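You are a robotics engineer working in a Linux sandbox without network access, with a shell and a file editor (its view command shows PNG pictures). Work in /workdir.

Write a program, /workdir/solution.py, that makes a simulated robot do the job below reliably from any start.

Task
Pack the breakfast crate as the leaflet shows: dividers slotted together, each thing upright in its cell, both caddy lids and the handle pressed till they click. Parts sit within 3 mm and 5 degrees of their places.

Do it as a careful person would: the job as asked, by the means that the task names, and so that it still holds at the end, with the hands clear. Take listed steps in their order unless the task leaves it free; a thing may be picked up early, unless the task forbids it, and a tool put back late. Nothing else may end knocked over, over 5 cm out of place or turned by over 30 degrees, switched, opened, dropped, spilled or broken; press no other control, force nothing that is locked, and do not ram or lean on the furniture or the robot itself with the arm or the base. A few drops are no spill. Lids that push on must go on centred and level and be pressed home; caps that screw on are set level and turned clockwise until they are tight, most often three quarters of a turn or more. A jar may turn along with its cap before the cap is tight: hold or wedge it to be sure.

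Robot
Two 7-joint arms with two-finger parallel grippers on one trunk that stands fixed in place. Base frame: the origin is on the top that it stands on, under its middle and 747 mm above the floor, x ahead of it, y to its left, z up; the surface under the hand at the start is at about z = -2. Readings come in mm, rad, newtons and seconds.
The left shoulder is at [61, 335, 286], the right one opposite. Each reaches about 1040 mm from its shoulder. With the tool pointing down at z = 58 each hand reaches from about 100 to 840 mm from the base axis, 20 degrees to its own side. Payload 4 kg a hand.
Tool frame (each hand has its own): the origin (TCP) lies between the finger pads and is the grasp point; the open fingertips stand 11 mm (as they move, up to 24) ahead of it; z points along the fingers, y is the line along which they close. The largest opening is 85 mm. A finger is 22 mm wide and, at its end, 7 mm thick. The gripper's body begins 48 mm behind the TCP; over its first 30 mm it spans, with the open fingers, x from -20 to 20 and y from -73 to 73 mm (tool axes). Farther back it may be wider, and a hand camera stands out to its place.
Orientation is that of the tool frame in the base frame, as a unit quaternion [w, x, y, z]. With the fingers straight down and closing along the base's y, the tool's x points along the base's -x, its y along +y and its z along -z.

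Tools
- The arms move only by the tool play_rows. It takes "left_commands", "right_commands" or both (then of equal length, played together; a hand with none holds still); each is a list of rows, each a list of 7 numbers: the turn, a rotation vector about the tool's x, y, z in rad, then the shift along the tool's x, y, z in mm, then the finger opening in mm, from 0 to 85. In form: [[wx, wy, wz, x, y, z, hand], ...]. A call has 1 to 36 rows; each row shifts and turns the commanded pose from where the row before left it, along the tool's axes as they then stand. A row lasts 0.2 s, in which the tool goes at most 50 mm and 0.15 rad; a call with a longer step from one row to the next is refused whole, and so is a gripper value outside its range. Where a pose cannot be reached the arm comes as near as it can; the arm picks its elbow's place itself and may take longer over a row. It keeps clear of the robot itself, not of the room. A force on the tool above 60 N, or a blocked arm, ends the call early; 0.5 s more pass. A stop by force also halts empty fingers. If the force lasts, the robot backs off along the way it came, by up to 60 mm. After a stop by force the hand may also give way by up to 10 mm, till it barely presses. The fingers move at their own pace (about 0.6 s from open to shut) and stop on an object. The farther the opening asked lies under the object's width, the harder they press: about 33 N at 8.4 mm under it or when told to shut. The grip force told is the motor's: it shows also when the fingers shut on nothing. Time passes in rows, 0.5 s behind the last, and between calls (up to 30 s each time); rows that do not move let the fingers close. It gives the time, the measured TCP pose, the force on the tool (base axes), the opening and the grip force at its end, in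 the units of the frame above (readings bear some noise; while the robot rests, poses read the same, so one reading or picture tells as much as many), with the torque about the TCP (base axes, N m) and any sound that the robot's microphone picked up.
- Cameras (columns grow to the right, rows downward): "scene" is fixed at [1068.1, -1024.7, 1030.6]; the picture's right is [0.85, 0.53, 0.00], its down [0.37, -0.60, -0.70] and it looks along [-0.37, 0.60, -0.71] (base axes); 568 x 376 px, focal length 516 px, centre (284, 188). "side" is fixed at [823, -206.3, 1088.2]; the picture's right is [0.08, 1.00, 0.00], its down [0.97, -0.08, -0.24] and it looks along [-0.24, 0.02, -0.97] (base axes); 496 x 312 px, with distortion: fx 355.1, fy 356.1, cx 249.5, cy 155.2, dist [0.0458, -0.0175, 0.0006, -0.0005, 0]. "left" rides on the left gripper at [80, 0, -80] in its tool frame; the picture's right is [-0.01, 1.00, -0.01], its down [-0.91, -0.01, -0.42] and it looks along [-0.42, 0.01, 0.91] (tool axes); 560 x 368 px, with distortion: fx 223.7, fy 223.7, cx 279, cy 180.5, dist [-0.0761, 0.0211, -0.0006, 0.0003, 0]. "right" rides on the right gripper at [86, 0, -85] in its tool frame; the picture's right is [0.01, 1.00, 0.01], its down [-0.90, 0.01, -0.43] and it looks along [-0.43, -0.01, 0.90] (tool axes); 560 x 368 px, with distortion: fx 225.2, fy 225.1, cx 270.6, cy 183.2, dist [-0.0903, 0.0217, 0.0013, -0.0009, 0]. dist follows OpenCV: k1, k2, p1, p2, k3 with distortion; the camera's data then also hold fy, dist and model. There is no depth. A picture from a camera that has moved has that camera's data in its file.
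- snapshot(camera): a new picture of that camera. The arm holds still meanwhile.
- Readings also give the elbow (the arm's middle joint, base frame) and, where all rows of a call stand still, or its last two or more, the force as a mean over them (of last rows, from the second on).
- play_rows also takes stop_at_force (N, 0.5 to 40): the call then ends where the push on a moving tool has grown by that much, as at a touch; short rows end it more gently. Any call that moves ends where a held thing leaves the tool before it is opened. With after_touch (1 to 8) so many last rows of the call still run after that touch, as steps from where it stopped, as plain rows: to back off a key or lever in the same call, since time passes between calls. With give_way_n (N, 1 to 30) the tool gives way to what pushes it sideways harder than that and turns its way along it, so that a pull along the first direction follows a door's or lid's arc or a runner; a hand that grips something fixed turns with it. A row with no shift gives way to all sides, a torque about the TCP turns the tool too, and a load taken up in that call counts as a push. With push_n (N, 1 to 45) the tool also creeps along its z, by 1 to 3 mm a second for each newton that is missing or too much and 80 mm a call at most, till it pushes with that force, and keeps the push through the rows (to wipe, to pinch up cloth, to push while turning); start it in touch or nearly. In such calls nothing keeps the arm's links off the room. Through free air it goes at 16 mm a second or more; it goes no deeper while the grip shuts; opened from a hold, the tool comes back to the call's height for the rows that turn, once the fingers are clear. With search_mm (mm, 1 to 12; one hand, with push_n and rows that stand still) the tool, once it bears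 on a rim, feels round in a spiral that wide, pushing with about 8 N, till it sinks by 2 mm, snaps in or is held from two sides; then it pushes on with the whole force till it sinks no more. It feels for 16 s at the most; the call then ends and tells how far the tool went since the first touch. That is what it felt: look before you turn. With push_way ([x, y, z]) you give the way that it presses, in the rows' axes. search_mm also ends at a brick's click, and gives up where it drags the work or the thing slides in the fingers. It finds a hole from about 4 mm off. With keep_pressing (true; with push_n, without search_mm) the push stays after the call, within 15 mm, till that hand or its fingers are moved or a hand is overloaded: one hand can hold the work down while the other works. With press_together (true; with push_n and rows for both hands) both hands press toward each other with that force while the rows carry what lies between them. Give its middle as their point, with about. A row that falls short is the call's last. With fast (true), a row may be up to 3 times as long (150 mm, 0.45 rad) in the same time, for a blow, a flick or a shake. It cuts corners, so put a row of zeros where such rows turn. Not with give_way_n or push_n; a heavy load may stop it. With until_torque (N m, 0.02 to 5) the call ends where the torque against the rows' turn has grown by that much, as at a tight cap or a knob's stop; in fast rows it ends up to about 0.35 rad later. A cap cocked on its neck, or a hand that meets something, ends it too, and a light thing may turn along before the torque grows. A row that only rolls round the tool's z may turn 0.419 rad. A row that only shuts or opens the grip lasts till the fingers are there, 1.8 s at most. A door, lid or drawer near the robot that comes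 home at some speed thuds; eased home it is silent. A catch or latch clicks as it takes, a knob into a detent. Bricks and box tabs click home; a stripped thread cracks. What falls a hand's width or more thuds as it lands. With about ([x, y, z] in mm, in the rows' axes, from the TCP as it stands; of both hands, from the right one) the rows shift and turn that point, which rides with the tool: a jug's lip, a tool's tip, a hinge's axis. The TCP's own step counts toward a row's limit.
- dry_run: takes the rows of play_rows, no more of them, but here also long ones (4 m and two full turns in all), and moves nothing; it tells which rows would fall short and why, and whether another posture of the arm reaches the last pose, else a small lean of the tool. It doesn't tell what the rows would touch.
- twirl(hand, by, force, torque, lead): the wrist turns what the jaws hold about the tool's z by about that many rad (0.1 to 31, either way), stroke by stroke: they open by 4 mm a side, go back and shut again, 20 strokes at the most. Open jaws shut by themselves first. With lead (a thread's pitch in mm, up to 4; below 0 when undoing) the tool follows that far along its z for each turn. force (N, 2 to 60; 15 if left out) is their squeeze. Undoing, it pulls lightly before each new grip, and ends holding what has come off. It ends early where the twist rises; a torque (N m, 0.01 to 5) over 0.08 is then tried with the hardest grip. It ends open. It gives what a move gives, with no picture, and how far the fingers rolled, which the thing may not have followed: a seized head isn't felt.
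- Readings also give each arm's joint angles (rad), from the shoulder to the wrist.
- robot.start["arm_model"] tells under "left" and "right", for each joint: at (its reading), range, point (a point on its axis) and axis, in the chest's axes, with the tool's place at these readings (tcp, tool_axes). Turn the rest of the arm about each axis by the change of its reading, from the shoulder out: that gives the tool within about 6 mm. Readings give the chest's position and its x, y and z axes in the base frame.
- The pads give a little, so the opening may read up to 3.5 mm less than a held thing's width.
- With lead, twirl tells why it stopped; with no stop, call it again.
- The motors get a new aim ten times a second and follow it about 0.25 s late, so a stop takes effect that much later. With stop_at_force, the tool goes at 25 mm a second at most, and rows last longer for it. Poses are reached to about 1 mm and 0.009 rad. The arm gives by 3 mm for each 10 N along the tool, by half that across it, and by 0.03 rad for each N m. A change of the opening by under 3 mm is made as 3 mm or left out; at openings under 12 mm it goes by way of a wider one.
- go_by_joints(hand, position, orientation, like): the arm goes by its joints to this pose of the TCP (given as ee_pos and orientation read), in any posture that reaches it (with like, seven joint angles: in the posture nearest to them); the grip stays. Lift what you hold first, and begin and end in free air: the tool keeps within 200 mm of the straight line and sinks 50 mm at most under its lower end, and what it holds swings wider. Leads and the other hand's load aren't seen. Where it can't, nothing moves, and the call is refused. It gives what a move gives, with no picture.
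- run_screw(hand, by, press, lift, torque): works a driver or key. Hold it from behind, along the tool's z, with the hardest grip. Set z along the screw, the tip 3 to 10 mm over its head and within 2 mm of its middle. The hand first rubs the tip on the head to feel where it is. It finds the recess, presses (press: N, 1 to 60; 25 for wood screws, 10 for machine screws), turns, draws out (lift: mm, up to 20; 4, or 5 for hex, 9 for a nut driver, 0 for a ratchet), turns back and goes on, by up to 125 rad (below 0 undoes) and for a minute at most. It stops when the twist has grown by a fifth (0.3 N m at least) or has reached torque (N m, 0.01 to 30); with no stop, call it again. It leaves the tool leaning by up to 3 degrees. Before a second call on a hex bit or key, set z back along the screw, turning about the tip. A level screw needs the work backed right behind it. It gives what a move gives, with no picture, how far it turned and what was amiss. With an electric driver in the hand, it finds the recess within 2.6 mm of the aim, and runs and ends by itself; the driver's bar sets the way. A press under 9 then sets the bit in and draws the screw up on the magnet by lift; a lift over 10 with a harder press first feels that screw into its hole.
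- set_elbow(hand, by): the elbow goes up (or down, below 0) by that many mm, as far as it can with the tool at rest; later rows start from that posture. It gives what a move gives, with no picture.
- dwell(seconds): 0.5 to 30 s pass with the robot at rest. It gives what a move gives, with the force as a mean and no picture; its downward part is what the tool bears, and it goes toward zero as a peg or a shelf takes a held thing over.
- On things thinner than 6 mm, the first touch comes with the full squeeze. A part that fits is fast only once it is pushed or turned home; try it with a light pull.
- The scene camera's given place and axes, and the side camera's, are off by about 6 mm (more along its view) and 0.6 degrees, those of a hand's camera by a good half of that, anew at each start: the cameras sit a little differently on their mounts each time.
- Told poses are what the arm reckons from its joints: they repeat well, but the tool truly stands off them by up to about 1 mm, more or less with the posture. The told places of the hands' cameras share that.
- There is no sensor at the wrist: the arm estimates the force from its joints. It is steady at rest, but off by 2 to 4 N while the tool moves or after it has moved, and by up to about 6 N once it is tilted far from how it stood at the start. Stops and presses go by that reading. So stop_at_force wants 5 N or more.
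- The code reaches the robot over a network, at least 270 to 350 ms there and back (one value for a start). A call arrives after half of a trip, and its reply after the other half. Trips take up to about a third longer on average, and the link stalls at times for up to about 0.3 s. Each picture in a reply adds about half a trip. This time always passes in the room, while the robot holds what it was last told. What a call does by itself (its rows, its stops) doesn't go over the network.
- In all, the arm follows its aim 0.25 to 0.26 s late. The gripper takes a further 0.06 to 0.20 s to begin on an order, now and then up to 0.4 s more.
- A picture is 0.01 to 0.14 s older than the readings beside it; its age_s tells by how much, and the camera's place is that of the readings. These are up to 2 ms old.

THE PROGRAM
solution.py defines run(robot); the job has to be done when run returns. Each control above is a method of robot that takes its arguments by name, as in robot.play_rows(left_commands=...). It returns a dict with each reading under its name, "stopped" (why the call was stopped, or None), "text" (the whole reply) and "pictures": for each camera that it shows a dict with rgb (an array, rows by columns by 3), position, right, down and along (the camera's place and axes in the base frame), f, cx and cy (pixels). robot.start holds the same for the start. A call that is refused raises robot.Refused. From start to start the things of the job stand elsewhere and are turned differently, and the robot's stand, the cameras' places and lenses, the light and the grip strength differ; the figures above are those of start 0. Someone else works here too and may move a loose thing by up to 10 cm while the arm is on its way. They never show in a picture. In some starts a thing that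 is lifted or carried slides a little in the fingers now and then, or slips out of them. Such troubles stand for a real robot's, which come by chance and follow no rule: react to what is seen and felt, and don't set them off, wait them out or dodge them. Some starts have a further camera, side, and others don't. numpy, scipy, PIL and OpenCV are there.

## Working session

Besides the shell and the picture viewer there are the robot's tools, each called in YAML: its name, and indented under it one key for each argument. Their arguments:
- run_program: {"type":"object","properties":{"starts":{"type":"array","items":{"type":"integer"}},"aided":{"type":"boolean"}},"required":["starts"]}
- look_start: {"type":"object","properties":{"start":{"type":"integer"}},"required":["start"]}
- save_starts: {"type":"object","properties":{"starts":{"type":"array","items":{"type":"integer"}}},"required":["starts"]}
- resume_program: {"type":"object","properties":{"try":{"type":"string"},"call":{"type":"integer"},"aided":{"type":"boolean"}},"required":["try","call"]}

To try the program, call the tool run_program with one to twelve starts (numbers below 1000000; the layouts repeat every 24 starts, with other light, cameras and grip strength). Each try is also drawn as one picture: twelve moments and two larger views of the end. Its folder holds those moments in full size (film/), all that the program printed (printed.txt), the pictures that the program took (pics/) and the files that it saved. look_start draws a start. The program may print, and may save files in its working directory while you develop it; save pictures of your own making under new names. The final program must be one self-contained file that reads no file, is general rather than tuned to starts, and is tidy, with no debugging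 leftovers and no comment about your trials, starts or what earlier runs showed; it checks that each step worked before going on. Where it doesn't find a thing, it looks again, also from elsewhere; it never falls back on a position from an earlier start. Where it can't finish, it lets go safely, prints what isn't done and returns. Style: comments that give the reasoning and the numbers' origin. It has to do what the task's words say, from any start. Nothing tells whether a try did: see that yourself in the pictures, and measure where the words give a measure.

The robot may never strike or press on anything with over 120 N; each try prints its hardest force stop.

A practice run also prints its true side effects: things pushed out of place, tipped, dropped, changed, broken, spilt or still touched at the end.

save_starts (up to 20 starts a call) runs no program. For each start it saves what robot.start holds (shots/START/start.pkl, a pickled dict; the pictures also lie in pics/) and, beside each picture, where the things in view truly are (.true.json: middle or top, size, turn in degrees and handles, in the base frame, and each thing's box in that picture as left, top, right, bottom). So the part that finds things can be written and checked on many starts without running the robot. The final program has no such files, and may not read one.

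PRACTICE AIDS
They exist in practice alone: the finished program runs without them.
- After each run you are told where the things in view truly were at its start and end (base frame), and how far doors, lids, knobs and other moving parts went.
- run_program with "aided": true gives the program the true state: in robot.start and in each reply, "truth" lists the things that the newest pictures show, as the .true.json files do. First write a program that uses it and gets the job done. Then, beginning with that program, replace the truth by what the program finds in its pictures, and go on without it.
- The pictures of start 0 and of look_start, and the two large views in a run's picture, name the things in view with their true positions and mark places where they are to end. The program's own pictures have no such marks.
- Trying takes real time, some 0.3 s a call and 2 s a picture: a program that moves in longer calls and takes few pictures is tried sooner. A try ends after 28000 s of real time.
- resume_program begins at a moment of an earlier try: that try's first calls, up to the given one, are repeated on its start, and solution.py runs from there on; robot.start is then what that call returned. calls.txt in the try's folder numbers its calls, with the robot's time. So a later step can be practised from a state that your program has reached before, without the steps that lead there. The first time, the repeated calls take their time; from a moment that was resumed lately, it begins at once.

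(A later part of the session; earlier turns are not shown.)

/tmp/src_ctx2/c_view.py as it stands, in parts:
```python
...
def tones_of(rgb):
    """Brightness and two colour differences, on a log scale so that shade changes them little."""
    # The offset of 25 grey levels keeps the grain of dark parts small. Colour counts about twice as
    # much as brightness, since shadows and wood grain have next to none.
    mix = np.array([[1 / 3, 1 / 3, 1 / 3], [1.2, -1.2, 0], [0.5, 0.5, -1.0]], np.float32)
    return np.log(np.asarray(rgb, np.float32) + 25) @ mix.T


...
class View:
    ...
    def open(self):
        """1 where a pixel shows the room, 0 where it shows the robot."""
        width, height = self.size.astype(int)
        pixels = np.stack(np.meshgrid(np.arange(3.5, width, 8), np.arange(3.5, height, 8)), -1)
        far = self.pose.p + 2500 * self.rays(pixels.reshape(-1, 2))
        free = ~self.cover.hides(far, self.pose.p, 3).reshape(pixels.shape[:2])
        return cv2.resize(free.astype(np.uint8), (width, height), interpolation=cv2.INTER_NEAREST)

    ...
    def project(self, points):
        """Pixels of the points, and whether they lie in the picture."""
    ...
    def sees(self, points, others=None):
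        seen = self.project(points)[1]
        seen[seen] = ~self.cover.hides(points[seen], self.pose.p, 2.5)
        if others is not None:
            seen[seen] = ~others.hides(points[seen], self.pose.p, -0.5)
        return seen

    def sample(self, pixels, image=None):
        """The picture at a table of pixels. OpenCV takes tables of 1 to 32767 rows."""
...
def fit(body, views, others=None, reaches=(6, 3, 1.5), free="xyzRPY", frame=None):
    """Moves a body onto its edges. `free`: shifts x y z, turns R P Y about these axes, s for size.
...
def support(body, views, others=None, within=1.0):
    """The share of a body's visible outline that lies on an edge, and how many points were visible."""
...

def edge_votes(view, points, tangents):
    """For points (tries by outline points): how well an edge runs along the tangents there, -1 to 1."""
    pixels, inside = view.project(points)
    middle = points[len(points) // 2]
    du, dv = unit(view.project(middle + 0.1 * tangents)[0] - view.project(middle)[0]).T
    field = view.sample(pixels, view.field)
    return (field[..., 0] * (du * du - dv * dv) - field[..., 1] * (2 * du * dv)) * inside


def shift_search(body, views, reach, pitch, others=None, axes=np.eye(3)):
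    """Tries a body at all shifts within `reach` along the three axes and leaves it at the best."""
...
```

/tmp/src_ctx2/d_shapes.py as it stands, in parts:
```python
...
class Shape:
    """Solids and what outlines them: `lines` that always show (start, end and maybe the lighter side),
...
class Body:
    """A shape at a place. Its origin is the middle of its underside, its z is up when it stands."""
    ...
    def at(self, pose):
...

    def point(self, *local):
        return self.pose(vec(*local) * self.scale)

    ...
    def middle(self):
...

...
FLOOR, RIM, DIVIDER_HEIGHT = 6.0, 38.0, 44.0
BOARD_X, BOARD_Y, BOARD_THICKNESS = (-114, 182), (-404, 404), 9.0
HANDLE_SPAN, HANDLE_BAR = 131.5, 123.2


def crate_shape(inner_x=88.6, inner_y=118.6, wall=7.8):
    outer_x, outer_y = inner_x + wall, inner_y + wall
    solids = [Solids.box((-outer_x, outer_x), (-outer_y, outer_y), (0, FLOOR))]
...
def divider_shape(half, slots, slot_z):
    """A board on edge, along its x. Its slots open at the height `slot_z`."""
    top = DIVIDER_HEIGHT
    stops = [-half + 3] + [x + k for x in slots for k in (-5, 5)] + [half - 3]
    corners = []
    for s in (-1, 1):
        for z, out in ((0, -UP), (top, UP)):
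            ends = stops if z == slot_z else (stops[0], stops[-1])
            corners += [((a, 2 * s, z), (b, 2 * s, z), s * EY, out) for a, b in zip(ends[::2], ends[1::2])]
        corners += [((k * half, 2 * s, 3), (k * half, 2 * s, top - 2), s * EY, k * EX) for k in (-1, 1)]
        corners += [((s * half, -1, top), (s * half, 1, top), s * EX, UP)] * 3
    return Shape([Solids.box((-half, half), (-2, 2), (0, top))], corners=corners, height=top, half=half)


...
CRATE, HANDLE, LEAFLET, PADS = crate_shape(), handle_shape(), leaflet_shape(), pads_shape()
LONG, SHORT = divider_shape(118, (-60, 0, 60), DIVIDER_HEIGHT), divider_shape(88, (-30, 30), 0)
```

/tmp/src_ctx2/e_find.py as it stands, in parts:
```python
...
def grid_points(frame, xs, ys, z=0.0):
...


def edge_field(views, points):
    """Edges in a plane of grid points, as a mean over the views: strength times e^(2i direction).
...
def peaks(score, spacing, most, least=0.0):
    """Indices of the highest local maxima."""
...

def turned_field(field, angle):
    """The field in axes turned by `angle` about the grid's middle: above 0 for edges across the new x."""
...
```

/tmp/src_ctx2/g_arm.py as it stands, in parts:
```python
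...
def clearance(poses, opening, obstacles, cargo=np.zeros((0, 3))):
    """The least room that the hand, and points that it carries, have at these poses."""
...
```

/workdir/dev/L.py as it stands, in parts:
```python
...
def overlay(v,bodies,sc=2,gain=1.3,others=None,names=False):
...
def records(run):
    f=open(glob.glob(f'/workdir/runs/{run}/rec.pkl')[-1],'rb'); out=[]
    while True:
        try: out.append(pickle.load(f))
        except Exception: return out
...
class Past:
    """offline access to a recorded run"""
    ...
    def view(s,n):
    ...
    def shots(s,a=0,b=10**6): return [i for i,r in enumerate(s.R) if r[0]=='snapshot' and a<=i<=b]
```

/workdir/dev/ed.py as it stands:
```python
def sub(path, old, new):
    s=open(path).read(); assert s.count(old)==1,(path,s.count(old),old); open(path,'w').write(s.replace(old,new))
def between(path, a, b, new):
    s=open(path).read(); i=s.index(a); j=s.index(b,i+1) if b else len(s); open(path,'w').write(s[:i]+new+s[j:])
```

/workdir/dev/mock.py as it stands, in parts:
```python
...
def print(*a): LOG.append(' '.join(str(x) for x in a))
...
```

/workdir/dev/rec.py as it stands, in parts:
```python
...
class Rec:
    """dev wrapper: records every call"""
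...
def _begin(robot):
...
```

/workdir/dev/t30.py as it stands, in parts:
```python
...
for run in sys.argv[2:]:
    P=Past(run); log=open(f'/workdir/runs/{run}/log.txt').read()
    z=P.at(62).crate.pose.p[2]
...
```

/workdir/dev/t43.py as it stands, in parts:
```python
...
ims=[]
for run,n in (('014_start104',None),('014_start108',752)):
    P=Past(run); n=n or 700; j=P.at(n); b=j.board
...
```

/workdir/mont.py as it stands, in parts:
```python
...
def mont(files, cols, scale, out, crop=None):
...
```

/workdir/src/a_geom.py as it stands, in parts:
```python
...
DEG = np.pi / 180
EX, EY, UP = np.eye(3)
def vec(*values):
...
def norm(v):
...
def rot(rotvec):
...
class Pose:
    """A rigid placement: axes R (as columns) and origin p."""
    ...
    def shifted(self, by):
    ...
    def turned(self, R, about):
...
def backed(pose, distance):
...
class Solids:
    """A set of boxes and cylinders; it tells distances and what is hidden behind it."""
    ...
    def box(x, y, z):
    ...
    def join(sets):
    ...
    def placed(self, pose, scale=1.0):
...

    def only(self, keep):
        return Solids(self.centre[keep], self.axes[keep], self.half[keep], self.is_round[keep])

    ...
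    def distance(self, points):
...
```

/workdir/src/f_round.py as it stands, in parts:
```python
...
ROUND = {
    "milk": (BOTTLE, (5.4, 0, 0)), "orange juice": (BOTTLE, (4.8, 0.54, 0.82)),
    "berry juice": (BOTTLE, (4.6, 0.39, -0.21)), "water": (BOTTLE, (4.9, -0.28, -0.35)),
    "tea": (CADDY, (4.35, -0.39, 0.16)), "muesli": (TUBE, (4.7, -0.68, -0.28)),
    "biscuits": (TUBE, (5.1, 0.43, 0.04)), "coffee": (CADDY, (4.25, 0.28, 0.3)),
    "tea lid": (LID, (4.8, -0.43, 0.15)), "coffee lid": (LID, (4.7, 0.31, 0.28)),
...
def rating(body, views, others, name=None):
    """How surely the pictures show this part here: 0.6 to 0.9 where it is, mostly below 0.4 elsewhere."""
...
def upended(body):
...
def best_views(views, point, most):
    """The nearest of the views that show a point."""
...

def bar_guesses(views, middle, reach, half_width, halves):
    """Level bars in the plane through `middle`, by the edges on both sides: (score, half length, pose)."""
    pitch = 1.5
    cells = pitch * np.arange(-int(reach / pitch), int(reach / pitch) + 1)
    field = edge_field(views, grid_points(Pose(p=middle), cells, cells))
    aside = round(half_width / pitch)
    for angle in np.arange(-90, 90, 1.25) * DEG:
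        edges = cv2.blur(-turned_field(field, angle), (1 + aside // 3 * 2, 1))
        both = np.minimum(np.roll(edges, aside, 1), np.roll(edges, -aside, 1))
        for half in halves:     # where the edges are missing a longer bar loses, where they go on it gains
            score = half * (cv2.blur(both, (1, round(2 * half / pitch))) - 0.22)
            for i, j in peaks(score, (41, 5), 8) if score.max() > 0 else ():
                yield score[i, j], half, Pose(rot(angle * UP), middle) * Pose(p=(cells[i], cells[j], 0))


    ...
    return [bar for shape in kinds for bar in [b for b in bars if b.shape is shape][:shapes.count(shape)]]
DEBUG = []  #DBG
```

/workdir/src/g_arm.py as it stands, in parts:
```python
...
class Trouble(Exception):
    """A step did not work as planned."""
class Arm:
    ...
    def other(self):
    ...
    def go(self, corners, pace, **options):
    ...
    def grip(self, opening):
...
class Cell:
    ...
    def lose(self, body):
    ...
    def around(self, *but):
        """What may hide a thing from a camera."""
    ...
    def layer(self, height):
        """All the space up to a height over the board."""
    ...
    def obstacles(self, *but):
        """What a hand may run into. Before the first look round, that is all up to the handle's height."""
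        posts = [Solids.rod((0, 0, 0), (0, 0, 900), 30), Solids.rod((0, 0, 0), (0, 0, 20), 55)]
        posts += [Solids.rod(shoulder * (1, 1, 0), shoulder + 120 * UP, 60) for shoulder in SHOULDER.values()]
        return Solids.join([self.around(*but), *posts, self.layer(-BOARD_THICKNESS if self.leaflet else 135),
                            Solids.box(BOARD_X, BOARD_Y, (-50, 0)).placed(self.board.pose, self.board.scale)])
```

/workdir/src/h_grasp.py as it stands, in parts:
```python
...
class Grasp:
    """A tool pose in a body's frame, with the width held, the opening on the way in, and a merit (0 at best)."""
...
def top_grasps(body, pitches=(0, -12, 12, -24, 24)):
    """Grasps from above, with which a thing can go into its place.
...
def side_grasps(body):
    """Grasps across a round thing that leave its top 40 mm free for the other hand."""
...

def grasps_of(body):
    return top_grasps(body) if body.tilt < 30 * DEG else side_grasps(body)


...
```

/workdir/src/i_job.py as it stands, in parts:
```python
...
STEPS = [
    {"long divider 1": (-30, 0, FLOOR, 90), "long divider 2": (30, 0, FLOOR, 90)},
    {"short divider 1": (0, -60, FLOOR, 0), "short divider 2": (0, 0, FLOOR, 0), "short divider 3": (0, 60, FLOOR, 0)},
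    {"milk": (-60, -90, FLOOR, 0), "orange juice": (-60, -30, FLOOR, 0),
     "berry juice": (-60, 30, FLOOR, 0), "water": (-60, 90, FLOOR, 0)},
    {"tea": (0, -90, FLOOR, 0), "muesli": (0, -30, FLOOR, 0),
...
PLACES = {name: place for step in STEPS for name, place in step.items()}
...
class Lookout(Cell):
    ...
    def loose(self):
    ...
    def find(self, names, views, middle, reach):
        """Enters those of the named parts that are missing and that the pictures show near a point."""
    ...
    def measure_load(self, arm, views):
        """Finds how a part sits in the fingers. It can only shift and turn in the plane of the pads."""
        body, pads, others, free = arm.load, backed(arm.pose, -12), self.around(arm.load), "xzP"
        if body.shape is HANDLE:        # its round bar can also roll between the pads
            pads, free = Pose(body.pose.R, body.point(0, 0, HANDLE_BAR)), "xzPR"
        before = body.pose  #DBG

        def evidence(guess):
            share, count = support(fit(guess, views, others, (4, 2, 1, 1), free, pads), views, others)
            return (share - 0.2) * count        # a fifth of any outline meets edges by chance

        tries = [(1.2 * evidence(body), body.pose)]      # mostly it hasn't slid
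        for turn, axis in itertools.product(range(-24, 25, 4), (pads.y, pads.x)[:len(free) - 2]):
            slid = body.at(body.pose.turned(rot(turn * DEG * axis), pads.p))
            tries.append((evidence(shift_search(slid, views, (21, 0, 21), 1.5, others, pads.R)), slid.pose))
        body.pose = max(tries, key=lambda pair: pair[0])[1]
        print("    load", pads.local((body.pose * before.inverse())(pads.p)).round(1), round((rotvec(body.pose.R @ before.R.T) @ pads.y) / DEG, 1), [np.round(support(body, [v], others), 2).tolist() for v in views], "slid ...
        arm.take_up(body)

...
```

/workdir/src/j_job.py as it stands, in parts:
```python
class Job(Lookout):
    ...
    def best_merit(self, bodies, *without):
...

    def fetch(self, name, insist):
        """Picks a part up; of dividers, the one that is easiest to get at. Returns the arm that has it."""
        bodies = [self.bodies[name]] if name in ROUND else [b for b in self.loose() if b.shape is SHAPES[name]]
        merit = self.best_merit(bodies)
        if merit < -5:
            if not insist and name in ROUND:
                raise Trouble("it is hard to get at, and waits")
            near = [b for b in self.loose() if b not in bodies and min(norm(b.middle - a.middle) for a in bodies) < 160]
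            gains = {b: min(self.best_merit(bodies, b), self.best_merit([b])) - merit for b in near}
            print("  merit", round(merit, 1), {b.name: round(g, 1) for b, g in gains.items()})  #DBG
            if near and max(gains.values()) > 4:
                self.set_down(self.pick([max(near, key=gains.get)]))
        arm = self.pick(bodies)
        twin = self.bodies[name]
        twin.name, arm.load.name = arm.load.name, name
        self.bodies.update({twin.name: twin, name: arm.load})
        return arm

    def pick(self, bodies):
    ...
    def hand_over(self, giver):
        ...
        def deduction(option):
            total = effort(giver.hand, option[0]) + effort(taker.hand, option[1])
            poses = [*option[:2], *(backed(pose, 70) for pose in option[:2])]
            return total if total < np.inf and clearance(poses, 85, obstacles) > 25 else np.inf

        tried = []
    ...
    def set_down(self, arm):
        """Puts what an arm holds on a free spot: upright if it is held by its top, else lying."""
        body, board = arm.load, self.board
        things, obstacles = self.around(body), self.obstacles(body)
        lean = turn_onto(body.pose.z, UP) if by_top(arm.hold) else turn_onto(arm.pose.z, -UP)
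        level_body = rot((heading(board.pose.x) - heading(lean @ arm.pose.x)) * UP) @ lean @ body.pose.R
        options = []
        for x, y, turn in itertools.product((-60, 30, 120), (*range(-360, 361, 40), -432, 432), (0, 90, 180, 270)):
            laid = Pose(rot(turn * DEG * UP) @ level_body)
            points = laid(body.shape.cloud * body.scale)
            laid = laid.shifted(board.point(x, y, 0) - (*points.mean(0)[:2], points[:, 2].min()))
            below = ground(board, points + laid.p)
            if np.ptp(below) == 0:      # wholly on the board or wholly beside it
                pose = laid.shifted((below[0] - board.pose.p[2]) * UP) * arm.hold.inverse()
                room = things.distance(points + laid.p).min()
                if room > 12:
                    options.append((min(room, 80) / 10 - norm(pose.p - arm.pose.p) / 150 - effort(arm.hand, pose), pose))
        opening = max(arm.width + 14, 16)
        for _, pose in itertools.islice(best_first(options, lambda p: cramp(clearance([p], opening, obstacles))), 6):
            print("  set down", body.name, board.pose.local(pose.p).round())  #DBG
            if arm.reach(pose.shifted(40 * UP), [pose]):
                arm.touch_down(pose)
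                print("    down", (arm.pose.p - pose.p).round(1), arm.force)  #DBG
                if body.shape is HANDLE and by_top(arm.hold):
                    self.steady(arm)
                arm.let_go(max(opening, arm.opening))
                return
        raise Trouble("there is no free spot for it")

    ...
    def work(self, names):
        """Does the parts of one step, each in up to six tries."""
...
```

View /workdir/v/a.png

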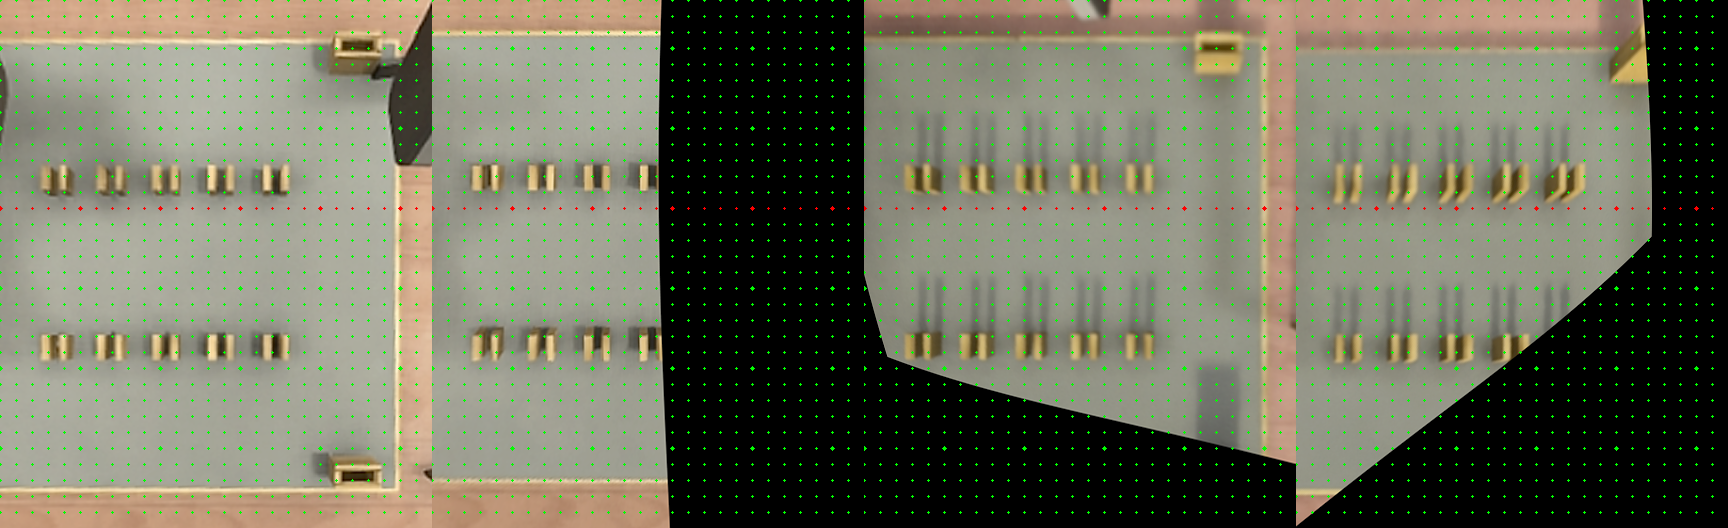

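```bash
cd /workdir; cp -r src /tmp/src_c5a; cat > /tmp/e.py <<'E'
from ed import *
between('src/f_round.py','def bar_guesses(','DEBUG = []','''def strip_guesses(views, middle, reach, heights, width, halves):
    """Level strips, by the edges on both sides: (half length, pose of the strip's middle), the best first.

    Each edge lies at one of the heights; only a strip as wide as a divider's face can be seen to slope sideways.
    """
    pitch, guesses = 1.5, []
    cells = pitch * np.arange(-int(reach / pitch), int(reach / pitch) + 1)
    fields = {z: edge_field(views, grid_points(Pose(p=(*middle[:2], z)), cells, cells)) for z in heights}
    pairs = [(a, b) for a in heights for b in heights if abs(a - b) <= 0.9 * width * (width > 30)]
    for angle in np.arange(-90, 90, 1.25) * DEG:
        edges = {z: cv2.blur(-turned_field(field, angle), (3 if width > 10 else 1, 1)) for z, field in fields.items()}
        for (a, b), half in itertools.product(pairs, halves):
            slope = np.arcsin((b - a) / width)
            aside = round(width / 2 * np.cos(slope) / pitch)
            both = np.minimum(np.roll(edges[a], aside, 1), np.roll(edges[b], -aside, 1))
            # Where the edges are missing a longer strip loses, where they go on it gains.
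            score = half * (cv2.blur(both, (1, round(2 * half / pitch))) - 0.22)
            for i, j in peaks(score, (41, 5), 8) if score.max() > 0 else ():
                plane = Pose(rot(angle * UP), (*middle[:2], (a + b) / 2))
                guesses.append((score[i, j], half, plane * Pose(rot(slope * EX), (cells[i], cells[j], 0))))
    return [guess[1:] for guess in sorted(guesses, key=lambda guess: -guess[0])]


def settle_bar(guesses, kinds, views, others, free):
    """The best fit from some guesses. Glare may hide part of a long bar, so each length is tried from either end."""
    tries = [Body(bar.name, shape, bar.pose * Pose(p=(x * bar.scale, 0, 0)), bar.scale) for bar in guesses
             for shape in kinds for x in {bar.shape.half - shape.half, 0, shape.half - bar.shape.half}]
    for body in tries:
        fit(shift_search(body, views, (16, 2, 0), 1, others, body.pose.R), views, others, (5, 3), "xyzY")
        fit(body, views, others, (4, 2, 1.5), free, Pose(body.pose.R, body.middle))
    return max(tries, key=lambda body: np.prod(vec(*support(body, views, others, 1.3)) - (0.4, 0)))


def bars_apart(bars, known, gap, most):
    """The first few of the bars whose spines keep a gap from the known bodies and from each other."""
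    kept = []
    for bar in bars:
        z = HANDLE_BAR if bar.shape is HANDLE else 30
        spine = np.linspace(*(bar.point(k * bar.shape.half, 0, z) for k in (-0.7, 0.7)), 9)
        if len(kept) < most and Solids.join(b.solids for b in known + kept).distance(spine).min() > gap:
            kept.append(bar)
    return kept


def standing_bars(shapes, board, views, middle, reach, known):
    """Dividers on edge, or handles on their legs, that may be near a point."""
    by_half = {shape.half * board.scale: shape for shape in shapes}
    name, height, width = ("handle", HANDLE_BAR, 18) if HANDLE in shapes else ("", DIVIDER_HEIGHT, 4)
    tops = board.point(0, 0, height)[2] - vec(0, BOARD_THICKNESS)
    bars = bars_apart((Body(name, by_half[half], backed(pose, height * board.scale), board.scale)
                       for half, pose in strip_guesses(views, middle, reach, tops, width, by_half)), known, 9, len(shapes) + 3)
    for k, bar in enumerate(bars):
        others = Solids.join(b.solids for b in known + bars[:len(shapes)] if b is not bar)
        bars[k] = settle_bar([bar], by_half.values(), views, others, "xyzPY")
        yield rating(bars[k], views, others), bars[k]


def slots_seen(divider, views):
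    """How much the places of a divider's slots differ from the wood beside them."""
    points = np.array([[divider.point(x + aside, 0, z) for aside in (-7, 0, 7)] for x, z in divider.shape.slots])
    steps = [np.diff(tones_of(view.sample(view.project(points)[0])), 2, 1)[view.sees(points[:, 1])] for view in views]
    return norm(np.concatenate(steps)).sum()


def fallen_bars(shapes, board, views, middle, reach, known):
    """Dividers or handles that may lie or lean near a point."""
    scale, others = board.scale, Solids.join(b.solids for b in known)
    if HANDLE in shapes:        # its bar is the strip; the legs may point any way
        guess, pivot, heights, width = Body("handle", HANDLE, None, scale), HANDLE_BAR, np.arange(0, 120, 8), 18
    else:
        guess, pivot, heights, width = Body("", SHORT, None, scale), DIVIDER_HEIGHT / 2, np.arange(-6, 52, 7), 45 * scale
    strips = strip_guesses(views, middle, reach, board.pose.p[2] + heights, width, [guess.shape.half * scale])
    for bar in bars_apart((guess.at(backed(pose * Pose(rot(90 * DEG * EX)), pivot * scale)) for _, pose in strips), known, 2, 10):
        near, axle = best_views(views, bar.middle, 5), bar.point(0, 0, pivot)
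        rolled = [bar.at(bar.pose.turned(rot(roll * DEG * bar.pose.x), axle)) for roll in range(0, 360, 5)]
        if bar.shape is HANDLE:
            bar = settle_bar(sorted(rolled, key=lambda b: -support(b, near, others, 4)[0])[:3], [HANDLE], near, others, "xyzRPY")
        else:
            bar = settle_bar([bar], set(shapes), near, others, "xyzRPY")
            bar = max(bar, upended(bar), key=lambda b: slots_seen(b, near))
        yield rating(bar, near, others), bar


def find_bars(shapes, board, views, middle, reach, known):
    """Dividers, or the handle, near a point: one for each of `shapes` at the most."""
    missing, rated, found = list(shapes), [], []
    for candidates, least in ((standing_bars, 0.57), (fallen_bars, 0.45)):
        if missing:
            rated += candidates(missing, board, views, middle, reach, known + found)
            if DEBUG: DEBUG.append([(b.shape.half, round(v, 2), round(b.tilt / DEG)) for v, b in rated])  #DBG
        for value, bar in sorted(rated, key=lambda pair: -pair[0]):
            if value > least and bar.shape in missing and bars_apart([bar], found, 1, 1):
                missing.remove(bar.shape)
                found.append(bar)
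    return found
''')
sub('src/d_shapes.py','''    return Shape([Solids.box((-half, half), (-2, 2), (0, top))], corners=corners, height=top, half=half)
''','''    shape = Shape([Solids.box((-half, half), (-2, 2), (0, top))], corners=corners, height=top, half=half)
    shape.slots = [(x, abs(slot_z - depth)) for x in slots for depth in (5, 10, 15)]
    return shape
''')
sub('src/d_shapes.py','''HANDLE_SPAN, HANDLE_BAR = 131.5, 123.2
''','''HANDLE_SPAN, HANDLE_BAR = 131.5, 123.2
# Fixed on the board: two rows of blocks that hold the dividers on edge, and two sockets for the handle.
RACK = Solids.join([*(Solids.box((x - 9, x + 9), (177, 331), (0, 13)) for x in (-18, 86)),
                    *(Solids.box((x - 7, x + 7), (357, 387), (0, 26)) for x in (-98, 165))])
''')
E
PYTHONPATH=dev python /tmp/e.py; cd dev; cat > t42.py <<'E'
from L import *
import re
ims=[]
C=[('014_start104',113,'handle',[533,459,0])]
for run in sorted(glob.glob('/workdir/runs/'+sys.argv[1])):
    run=run.split('/')[-1]
    C+=[(run,int(m[1]),m[2],eval(m[3])) for m in re.finditer(r'(\d+) LOOKED (.*) (\[.*\])',open(f'/workdir/runs/{run}/log.txt').read())]
for run,n,name,p in C:
    P=Past(run); j=P.at(n); V=[P.view(k) for k in P.shots(0,n)[-4:]]; p=vec(*p); p[2]=20; t=time.time(); DEBUG[:]=[0]
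    before=set(j.bodies); j.find(set(PLACES)-set(ROUND),V,p,300); new=[b for k,b in j.bodies.items() if k not in before]
    print(run,n,set(PLACES)-before,round(time.time()-t),[(b.name,b.middle.round().tolist(),round(b.tilt/DEG)) for b in new]); print('    ',sorted([(float(v),h,t) for h,v,t in DEBUG[-1]])[::-1][:5],flush=True)
    v=V[1]; c=np.clip(v.project(p)[0],(130,110),v.size-(130,110)).astype(int)*3//2
    im=overlay(v,new,1.5,others=lambda b:j.around(b))
    for b in new:
        for x,z in getattr(b.shape,'slots',[]): cv2.circle(im,tuple((v.project(b.point(x,0,z))[0]*1.5).astype(int)),1,(255,255,0),-1)
    im=im[c[1]-165:c[1]+165,c[0]-195:c[0]+195].copy(); cv2.putText(im,f'{run[9:]} {n} {name}',(5,20),0,.5,(0,255,255),1); ims.append(im)
mont(ims,4,1,'/workdir/v/a.png')
E
OMP_NUM_THREADS=1 python t42.py '015*'
```

```text
014_start104 113 {'handle'} 14 [('handle', [534.0, 497.0, 4.0], 90)]
     [(0.73, 131.5, 90), (0.68, 131.5, 89), (0.65, 131.5, 96), (0.49, 131.5, 92), (0.47, 131.5, 107)]
015_start104 103 {'short divider 3', 'handle'} 17 [('handle', [709.0, -114.0, 84.0], 148), ('short divider 3', [532.0, 192.0, 22.0], 3)]
     [(0.59, 88, 3), (0.25, 88, 2), (0.23, 88, 2), (0.01, 88, 3)]
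015_start109 105 {'long divider 1'} 20 []
     [(0.43, 118, 120), (0.31, 118, 91), (0.31, 118, 91), (0.31, 118, 52), (0.26, 118, 100)]
015_start109 129 {'short divider 3', 'long divider 1'} 19 [('long divider 1', [533.0, 319.0, 18.0], 92), ('short divider 3', [501.0, 257.0, 19.0], 93)]
     [(0.8, 118, 92), (0.8, 118, 92), (0.79, 118, 92), (0.75, 88, 93), (0.37, 118, 96)]
015_start109 153 {'short divider 3', 'long divider 1', 'handle'} 32 [('handle', [523.0, 476.0, 10.0], 95), ('short divider 3', [469.0, 191.0, 39.0], 89)]
     [(0.58, 88, 89), (0.39, 88, 1), (0.38, 118, 43), (0.35, 118, 93), (0.35, 118, 91)]
015_start96 113 {'long divider 2', 'short divider 3', 'handle'} 39 [('handle', [578.0, 228.0, 38.0], 110), ('long divider 2', [576.0, 184.0, 23.0], 0), ('short divider 3', [559.0, 92.0, 22.0], 88)]
     [(0.72, 88, 88), (0.72, 88, 88), (0.71, 88, 88), (0.68, 88, 74), (0.65, 88, 74)]
015_start98 109 {'long divider 2'} 24 [('long divider 2', [615.0, 141.0, 34.0], 129)]
     [(0.48, 118, 129), (0.45, 118, 73), (0.4, 118, 60), (0.39, 118, 72), (0.37, 118, 72)]
015_start99 111 {'short divider 3', 'handle'} 34 [('handle', [444.0, 491.0, 35.0], 110), ('short divider 3', [474.0, 411.0, 45.0], 98)]
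     [(0.67, 88, 98), (0.67, 88, 98), (0.66, 88, 107), (0.6, 88, 38), (0.4, 88, 80)]
```

View /workdir/v/a.png

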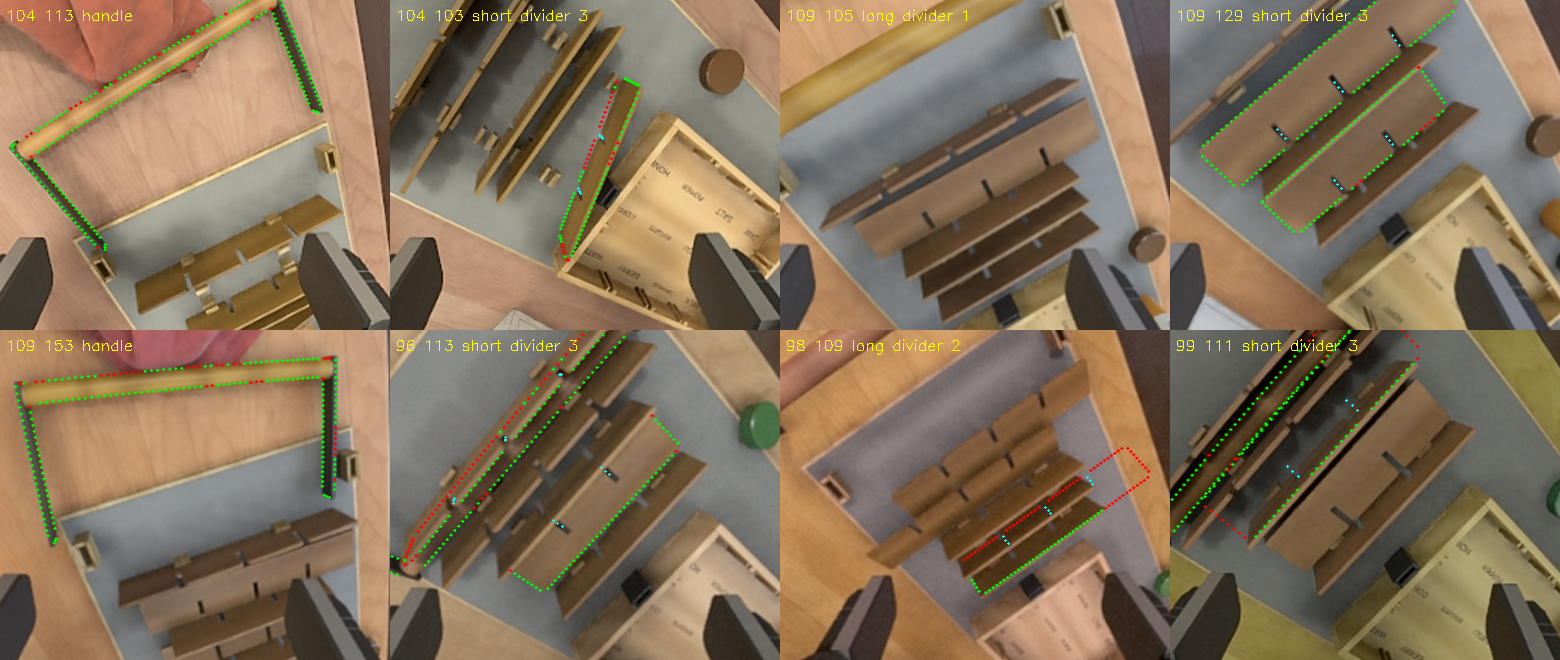

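```bash
cd /workdir; sed -n 126,204p src/a_geom.py; cat > /tmp/e.py <<'E'
from ed import *
sub('src/a_geom.py','''    def only(self, keep):''','''    def grown(self, by):
        return Solids(self.centre, self.axes, self.half + by, self.is_round)

    def only(self, keep):''')
between('src/f_round.py','def fallen_bars(','def find_bars','''def fallen_bars(shapes, board, views, middle, reach, known):
    """Dividers or handles that may lie or lean near a point. Edges close to known bodies are theirs and don't count."""
    scale, others = board.scale, Solids.join(b.solids for b in known).grown(2.5)
    if HANDLE in shapes:        # its bar is the strip; the legs may point any way
        model, pivot, heights, width = Body("handle", HANDLE, None, scale), HANDLE_BAR, np.arange(0, 120, 8), 18
    else:
        model, pivot, heights, width = Body("", SHORT, None, scale), DIVIDER_HEIGHT / 2, np.arange(-6, 52, 7), 45 * scale

    def best(bars, within):
        return sorted(bars, key=lambda bar: -evidence(bar, best_views(views, bar.middle, 5), others, within))

    strips = strip_guesses(views, middle, reach, board.pose.p[2] + heights, width, [model.shape.half * scale])
    guesses = [model.at(backed(pose * Pose(rot(90 * DEG * EX)), pivot * scale)) for _, pose in strips[:600]]
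    for bar in bars_apart(best(guesses, 2), known, 1, 10):
        near, axle = best_views(views, bar.middle, 5), bar.point(0, 0, pivot)
        if bar.shape is HANDLE:
            rolled = [bar.at(bar.pose.turned(rot(roll * DEG * bar.pose.x), axle)) for roll in range(0, 360, 5)]
            bar = settle_bar(best(rolled, 4)[:3], [HANDLE], near, others, "xyzRPY")
        else:
            bar = settle_bar([bar], set(shapes), near, others, "xyzRPY")
            bar = max(bar, upended(bar), key=lambda b: slots_seen(b, near))
        if DEBUG: DEBUG.append((len(strips), bar.shape.half, round(rating(bar, near, others), 2), round(evidence(bar, near, others)), round(bar.tilt / DEG), bar.middle.round()))  #DBG
        yield rating(bar, near, others), bar


''')
sub('src/f_round.py','''key=lambda body: np.prod(vec(*support(body, views, others, 1.3)) - (0.4, 0)))''','''key=lambda body: evidence(body, views, others))''')
sub('src/c_view.py','''def edge_votes(''','''def evidence(body, views, others, within=1.3, chance=0.4):
    """How many more points of a body's outline lie on edges than the share that does so by chance."""
    share, count = support(body, views, others, within)
    return (share - chance) * count


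def edge_votes(''')
between('src/i_job.py','        def evidence(guess):','        for turn, axis in','''        def fitted(guess):      # in the air, only a fifth of an outline meets edges by chance
            return evidence(fit(guess, views, others, (4, 2, 1, 1), free, pads), views, others, 1, 0.2)

        tries = [(1.2 * fitted(body), body.pose)]      # mostly it hasn't slid
''')
sub('src/i_job.py','(evidence(shift_search','(fitted(shift_search')
sub('src/f_round.py','''            if DEBUG: DEBUG.append([(b.shape.half, round(v, 2), round(b.tilt / DEG)) for v, b in rated])  #DBG
''','')
sub('dev/t42.py',"sorted([(float(v),h,t) for h,v,t in DEBUG[-1]])[::-1][:5]","*[f'{d[0]} {d[1]} r{d[2]} e{d[3]} t{d[4]} {d[5]};' for d in sorted(DEBUG[1:],key=lambda d:-d[2]) if d[2]>.4][:7]")
E
PYTHONPATH=dev python /tmp/e.py; cd dev; OMP_NUM_THREADS=1 python t42.py '015*'
```

```text
class Solids:
    """A set of boxes and cylinders; it tells distances and what is hidden behind it."""

    def __init__(self, centre, axes, half, is_round):
        self.centre, self.axes, self.half, self.is_round = centre, axes, half, is_round

    @staticmethod
    def box(x, y, z):
        spans = np.array([x, y, z], float)
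        return Solids(spans.mean(1)[None], np.eye(3)[None], np.ptp(spans, axis=1)[None] / 2, np.array([False]))

    @staticmethod
    def rod(a, b, radius):
        a, b = np.asarray(a, float), np.asarray(b, float)
        return Solids((a + b)[None] / 2, turn_onto(UP, unit(b - a))[None],
                      vec(radius, radius, norm(b - a) / 2)[None], np.array([True]))

    @staticmethod
    def join(sets):
        sets = list(sets) or [Solids.box((0, 1), (0, 1), (-9000, -8999))]
        return Solids(*(np.concatenate([getattr(s, key) for s in sets])
                        for key in ("centre", "axes", "half", "is_round")))

    def placed(self, pose, scale=1.0):
        return Solids(pose(self.centre * scale), pose.R @ self.axes, self.half * scale, self.is_round)

    def only(self, keep):
        return Solids(self.centre[keep], self.axes[keep], self.half[keep], self.is_round[keep])

    def surface(self, pitch):
        """Points all over the solids' surfaces."""
        clouds = []
        for centre, axes, half, is_round in zip(self.centre, self.axes, self.half, self.is_round):
            cube = np.array(list(itertools.product(*(np.linspace(-1, 1, 2 + int(2 * h / pitch)) for h in half))))
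            cube = cube[np.abs(cube).max(1) == 1]
            if is_round:
                cube[:, :2] = unit(cube[:, :2]) * np.abs(cube[:, :2]).max(1, keepdims=True)
            clouds.append(centre + (cube * half) @ axes.T)
        return np.concatenate(clouds)

    def _local(self, points):
        """The points in each solid's axes: three arrays, solids by points."""
        rows = self.axes.transpose(2, 0, 1)
        return (rows @ points.T - (rows * self.centre).sum(-1)[..., None]).astype(np.float32)

    def distances(self, points):
        """Signed distances, solids by points."""
        x, y, z = np.abs(self._local(points))
        half = self.half.astype(np.float32)
        r = self.is_round
        x[r], y[r] = np.hypot(x[r], y[r]), -1e4
        x, y, z = x - half[:, :1], y - half[:, 1:2], z - half[:, 2:]
        outside = np.sqrt(np.maximum(x, 0) ** 2 + np.maximum(y, 0) ** 2 + np.maximum(z, 0) ** 2)
        return outside + np.minimum(np.maximum(np.maximum(x, y), z), 0)

    def distance(self, points):
        return self.distances(np.atleast_2d(points)).min(0, initial=1e4)

    def near(self, points, reach):
        return self.only(self.distances(np.atleast_2d(points)).min(1) < reach)

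    def hides(self, points, eye, grow=0.0):
        """For each point: does its line of sight from the eye cross a solid (grown by so much)?"""
        if not len(points) or not len(self.half):
            return np.zeros(len(points), bool)
        start = self._local(points)
        way = self._local(eye[None]) - start
        way[np.abs(way) < 1e-6] = 1e-6
        half = np.maximum(self.half + grow, 0.01).T[..., None].astype(np.float32)
        middle, spread = -start / way, half / np.abs(way)
        r = self.is_round
        run = way[0, r] ** 2 + way[1, r] ** 2
        nearest = -(start[0, r] * way[0, r] + start[1, r] * way[1, r]) / run
        inside = half[0, r] ** 2 - (start[0, r] * way[1, r] - start[1, r] * way[0, r]) ** 2 / run
        middle[:2, r] = nearest
        spread[:2, r] = np.sign(inside) * np.sqrt(np.abs(inside) / run)
        return (np.maximum((middle - spread).max(0), 0) < np.minimum((middle + spread).min(0), 1)).any(0)


014_start104 113 {'handle'} 14 [('handle', [534.0, 497.0, 4.0], 90)]
     747 131.5 r0.72 e329 t90 [534. 497.   4.]; 747 131.5 r0.72 e329 t90 [534. 497.   4.]; 747 131.5 r0.68 e250 t89 [537. 482.   4.]; 747 131.5 r0.68 e38 t178 [794. 285. 166.]; 747 131.5 r0.43 e47 t86 [519. 211.  57.];
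015_start104 103 {'handle', 'short divider 3'} 18 [('handle', [466.0, 33.0, 39.0], 137), ('short divider 3', [532.0, 192.0, 22.0], 3)]
     1646 131.5 r0.49 e26 t137 [466.  33.  39.];
015_start109 105 {'long divider 1'} 21 [('long divider 1', [533.0, 319.0, 19.0], 93)]
     9213 118 r0.79 e181 t93 [533. 319.  19.]; 9213 118 r0.78 e181 t93 [533. 319.  19.];
015_start109 129 {'long divider 1', 'short divider 3'} 21 [('long divider 1', [533.0, 319.0, 18.0], 92), ('short divider 3', [501.0, 256.0, 19.0], 89)]
     6503 118 r0.81 e167 t92 [533. 319.  18.]; 6503 118 r0.81 e167 t92 [533. 319.  18.]; 6503 118 r0.79 e163 t88 [533. 319.  19.]; 6503 88 r0.69 e111 t89 [501. 256.  19.]; 6503 88 r0.68 e110 t90 [501. 256.  19.];
015_start109 153 {'handle', 'long divider 1', 'short divider 3'} 32 [('handle', [774.0, 646.0, -15.0], 32), ('long divider 1', [534.0, 319.0, 20.0], 95), ('short divider 3', [476.0, 206.0, 50.0], 86)]
     4332 118 r0.84 e154 t95 [534. 319.  20.]; 4332 118 r0.79 e132 t91 [534. 319.  18.]; 505 131.5 r0.63 e57 t32 [774. 646. -15.]; 505 131.5 r0.62 e258 t95 [523. 476.  10.]; 505 131.5 r0.57 e59 t33 [798. 707. -44.]; 4332 118 r0.54 e61 t35 [536. 353.  30.]; 505 131.5 r0.52 e59 t33 [789. 697. -31.];
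015_start96 113 {'handle', 'short divider 3', 'long divider 2'} 44 [('handle', [578.0, 228.0, 38.0], 109), ('long divider 2', [576.0, 184.0, 23.0], 0), ('short divider 3', [559.0, 92.0, 22.0], 88)]
     1535 131.5 r0.73 e210 t109 [578. 228.  38.]; 14627 88 r0.72 e154 t88 [559.  92.  22.]; 14627 88 r0.72 e155 t88 [559.  92.  22.]; 14627 88 r0.72 e155 t88 [559.  92.  22.]; 14627 88 r0.72 e50 t102 [549. 178.  22.]; 14627 88 r0.72 e154 t88 [559.  92.  22.]; 14627 88 r0.71 e94 t127 [544. 174.  39.];
015_start98 109 {'long divider 2'} 23 []
    
015_start99 111 {'handle', 'short divider 3'} 41 [('handle', [444.0, 490.0, 35.0], 110), ('short divider 3', [480.0, 348.0, 18.0], 89)]
     1902 131.5 r0.79 e185 t110 [444. 490.  35.]; 16415 88 r0.73 e160 t89 [480. 348.  18.]; 16415 88 r0.73 e159 t89 [480. 348.  18.]; 1902 131.5 r0.71 e152 t111 [444. 490.  34.]; 1902 131.5 r0.63 e140 t110 [446. 485.  33.]; 16415 88 r0.55 e41 t97 [474. 411.  45.]; 1902 131.5 r0.54 e125 t108 [441. 485.  44.];
```

```bash
cd /workdir; cat > /tmp/e.py <<'E'
from ed import *
sub('src/f_round.py','''        yield rating(bar, near, others), bar
''','''        # Among so many guesses, a few odd edges fit well by chance; a true bar shows 110 points' evidence or more.
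        yield rating(bar, near, others) * np.clip(evidence(bar, near, others) / 140, 0, 1), bar
''')
sub('src/h_grasp.py','''def grasps_of(body):
    return top_grasps(body) if body.tilt < 30 * DEG else side_grasps(body)
''','''def end_grasps(body):
    """Grasps toward one end of a fallen divider or handle, which leave its middle free for the other hand."""
    if body.shape is HANDLE:    # each kind: the roll round the part's length, the width held, the tips' way past the axle
        axle, ends, kinds = HANDLE_BAR, (70, 95), [(roll, 16, past) for roll in range(45, 316, 15) for past in (7.5, 18)]
    else:
        axle, ends, kinds = DIVIDER_HEIGHT / 2, (50, 70), [(180, 4, 2), *itertools.product((90, 270), [44], (1.8, 7))]
    grasps = []
    for (roll, width, past), end, side, pitch, yaw, spare in itertools.product(
            kinds, ends, (-1, 1), (0, -15, 15), (0, np.pi), (6, 18)):
        way = np.sin(pitch * DEG) * EX - np.cos(pitch * DEG) * UP
        grasp = Grasp(vec(side * end, 0, 0.1 * abs(pitch) - past), way, yaw, width * body.scale, width * body.scale + spare,
                      past / 6 - end / 20 - abs(pitch) / 8 - 18 / spare)
        grasp.pose = Pose(rot(roll * DEG * EX), axle * body.scale * UP) * grasp.pose
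        grasps.append(grasp)
    return [grasp for grasp in grasps + top_grasps(body) if (body.pose * grasp.pose).z[2] < -0.5]


def grasps_of(body):
    return (top_grasps if body.tilt < 30 * DEG else side_grasps if body.name in ROUND else end_grasps)(body)
''')
sub('src/g_arm.py','''        return Solids.join([self.around(*but), *posts, self.layer(-BOARD_THICKNESS if self.leaflet else 135),
                            Solids.box(BOARD_X, BOARD_Y, (-50, 0)).placed(self.board.pose, self.board.scale)])''',
'''        board = Solids.join([Solids.box(BOARD_X, BOARD_Y, (-50, 0)), RACK]).placed(self.board.pose, self.board.scale)
        return Solids.join([self.around(*but), *posts, board, self.layer(-BOARD_THICKNESS if self.leaflet else 135)])''')
sub('src/j_job.py','''        things, obstacles = self.around(body), self.obstacles(body)
''','''        things, obstacles = Solids.join([self.around(body), RACK.placed(board.pose, board.scale)]), self.obstacles(body)
''')
between('src/j_job.py','        if merit < -5:','        twin = self.bodies[name]','''        if merit < -5 and not insist and name in ROUND:
            raise Trouble("it is hard to get at, and waits")
        in_the_way = self.blockers(bodies, merit)
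        while in_the_way:
            arm = self.pick(in_the_way)
            in_the_way.remove(arm.load)
            self.set_down(arm)
        arm = self.pick(bodies)
''')
sub('src/j_job.py','''    def fetch(self, name, insist):''','''    def blockers(self, bodies, merit):
        """One or two loose parts that are worth moving aside for a better grasp; each move counts as 4 in merit."""
        near = [b for b in self.loose() if b not in bodies and min(norm(b.middle - a.middle) for a in bodies) < 160]
        for count in range(1, min(int(-merit / 5), len(near), 2) + 1):
            merits = {some: min(self.best_merit(bodies, *some), self.best_merit(some))
                      for some in itertools.combinations(near, count)}
            print("  merit", round(merit, 1), {"+".join(b.name for b in some): round(g, 1) for some, g in merits.items() if g > merit})  #DBG
            if max(merits.values()) > merit + 4 * count:
                return list(max(merits, key=merits.get))
        return []

    def fetch(self, name, insist):''')
sub('src/j_job.py','''            poses = [*option[:2], *(backed(pose, 70) for pose in option[:2])]
            return total if total < np.inf and clearance(poses, 85, obstacles) > 25 else np.inf
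''','''            rooms = (clearance([pose, backed(pose, 70)], 85, obstacles, arm.cargo) for pose, arm in zip(option, (giver, taker)))
            return total if total < np.inf and min(rooms) > 25 else np.inf
''')
E
PYTHONPATH=dev python /tmp/e.py
cat > dev/run2.py <<'E'
def run(robot):
    """dev only: drops bars on purpose during the first lift, to practise the recovery"""
    robot=Rec(robot)
    try:
        job=_begin(robot)
        rng=np.random.default_rng(int(job.crate.pose.p[0]*100))
        todo={('long divider %d'%rng.integers(1,3)),('short divider %d'%rng.integers(1,4)),'handle'}
        old=job.fetch
        def fetch(name,insist):
            arm=old(name,insist)
            if name in todo:
                todo.remove(name); b=arm.load; big=rng.random()<.3
                roll=rng.choice([-1,1])*rng.uniform(8,15 if name=='handle' else 25); yaw=rng.uniform(-6,6)*(1+2*big)
                arm.go([arm.pose.turned(rot(yaw*DEG*UP)@rot(roll*DEG*b.pose.x),arm.pose.p).shifted(vec(*rng.uniform(-8,8,2)*(1+3*big),10*big))],10,stop_at_force=12)
                print('DROP',b.name,round(roll),round(yaw)); arm.load=None; arm.grip(60); arm.go([backed(arm.pose,40)],15); job.lose(b); raise Trouble('dropped on purpose')
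            return arm
        job.fetch=fetch
        job.work(STEPS[0]); job.work(STEPS[1]); job.done|=set(ROUND); job.work(STEPS[-1])
        _print('undone',[n for n in PLACES if n not in job.done][:4])
    except Exception: print(_tb.format_exc()); _print('error')
E
./mk.sh run2; cd dev; OMP_NUM_THREADS=1 python mock.py - 006_start7 | tail -5
```

```text
== 006_start7 calls 27 clock 142 cpu 3 undone ['long divider 2', 'short divider 1', 'short divider 2', 'short divider 3', 'milk', 'orange juice', 'berry juice', 'water', 'tea', 'muesli', 'biscuits', 'coffee', 'tea lid', 'coffee lid', 'jam', 'salt', 'pepper', 'honey', 'handle']
   noway 0 meets 0 setdown 1
  merit -76.5 {'handle': np.float64(-0.6)}Traceback (most recent call last):
  File "/workdir/dev/mock.py", line 52, in <module>
    try: j.pack()
         ~~~~~~^^
  File "/workdir/src/j_job.py", line 402, in pack
    self.work(step)
    ~~~~~~~~~^^^^^^
  File "/workdir/src/j_job.py", line 383, in work
    self.advance(name, insist=tries[name] > 0 or not waiting)
    ~~~~~~~~~~~~^^^^^^^^^^^^^^^^^^^^^^^^^^^^^^^^^^^^^^^^^^^^^
  File "/workdir/src/j_job.py", line 369, in advance
    arm = self.holder() or self.fetch(name, insist)
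                           ~~~~~~~~~~^^^^^^^^^^^^^^
  File "/workdir/src/j_job.py", line 69, in fetch
    self.set_down(arm)
    ~~~~~~~~~~~~~^^^^^
  File "/workdir/src/j_job.py", line 199, in set_down
    self.steady(arm)
    ~~~~~~~~~~~^^^^^
  File "/workdir/src/j_job.py", line 214, in steady
    aside = arm.pose.local(shift_search(handle, [arm.look()], (0, 16, 0), 0.5, others, arm.pose.R).top)[1]
                           ~~~~~~~~~~~~^^^^^^^^^^^^^^^^^^^^^^^^^^^^^^^^^^^^^^^^^^^^^^^^^^^^^^^^^^^
  File "/workdir/src/c_view.py", line 204, in shift_search
    points, tangents, _ = body.outline(view.pose.p)
                                       ^^^^^^^^^
AttributeError: 'NoneType' object has no attribute 'pose'
```

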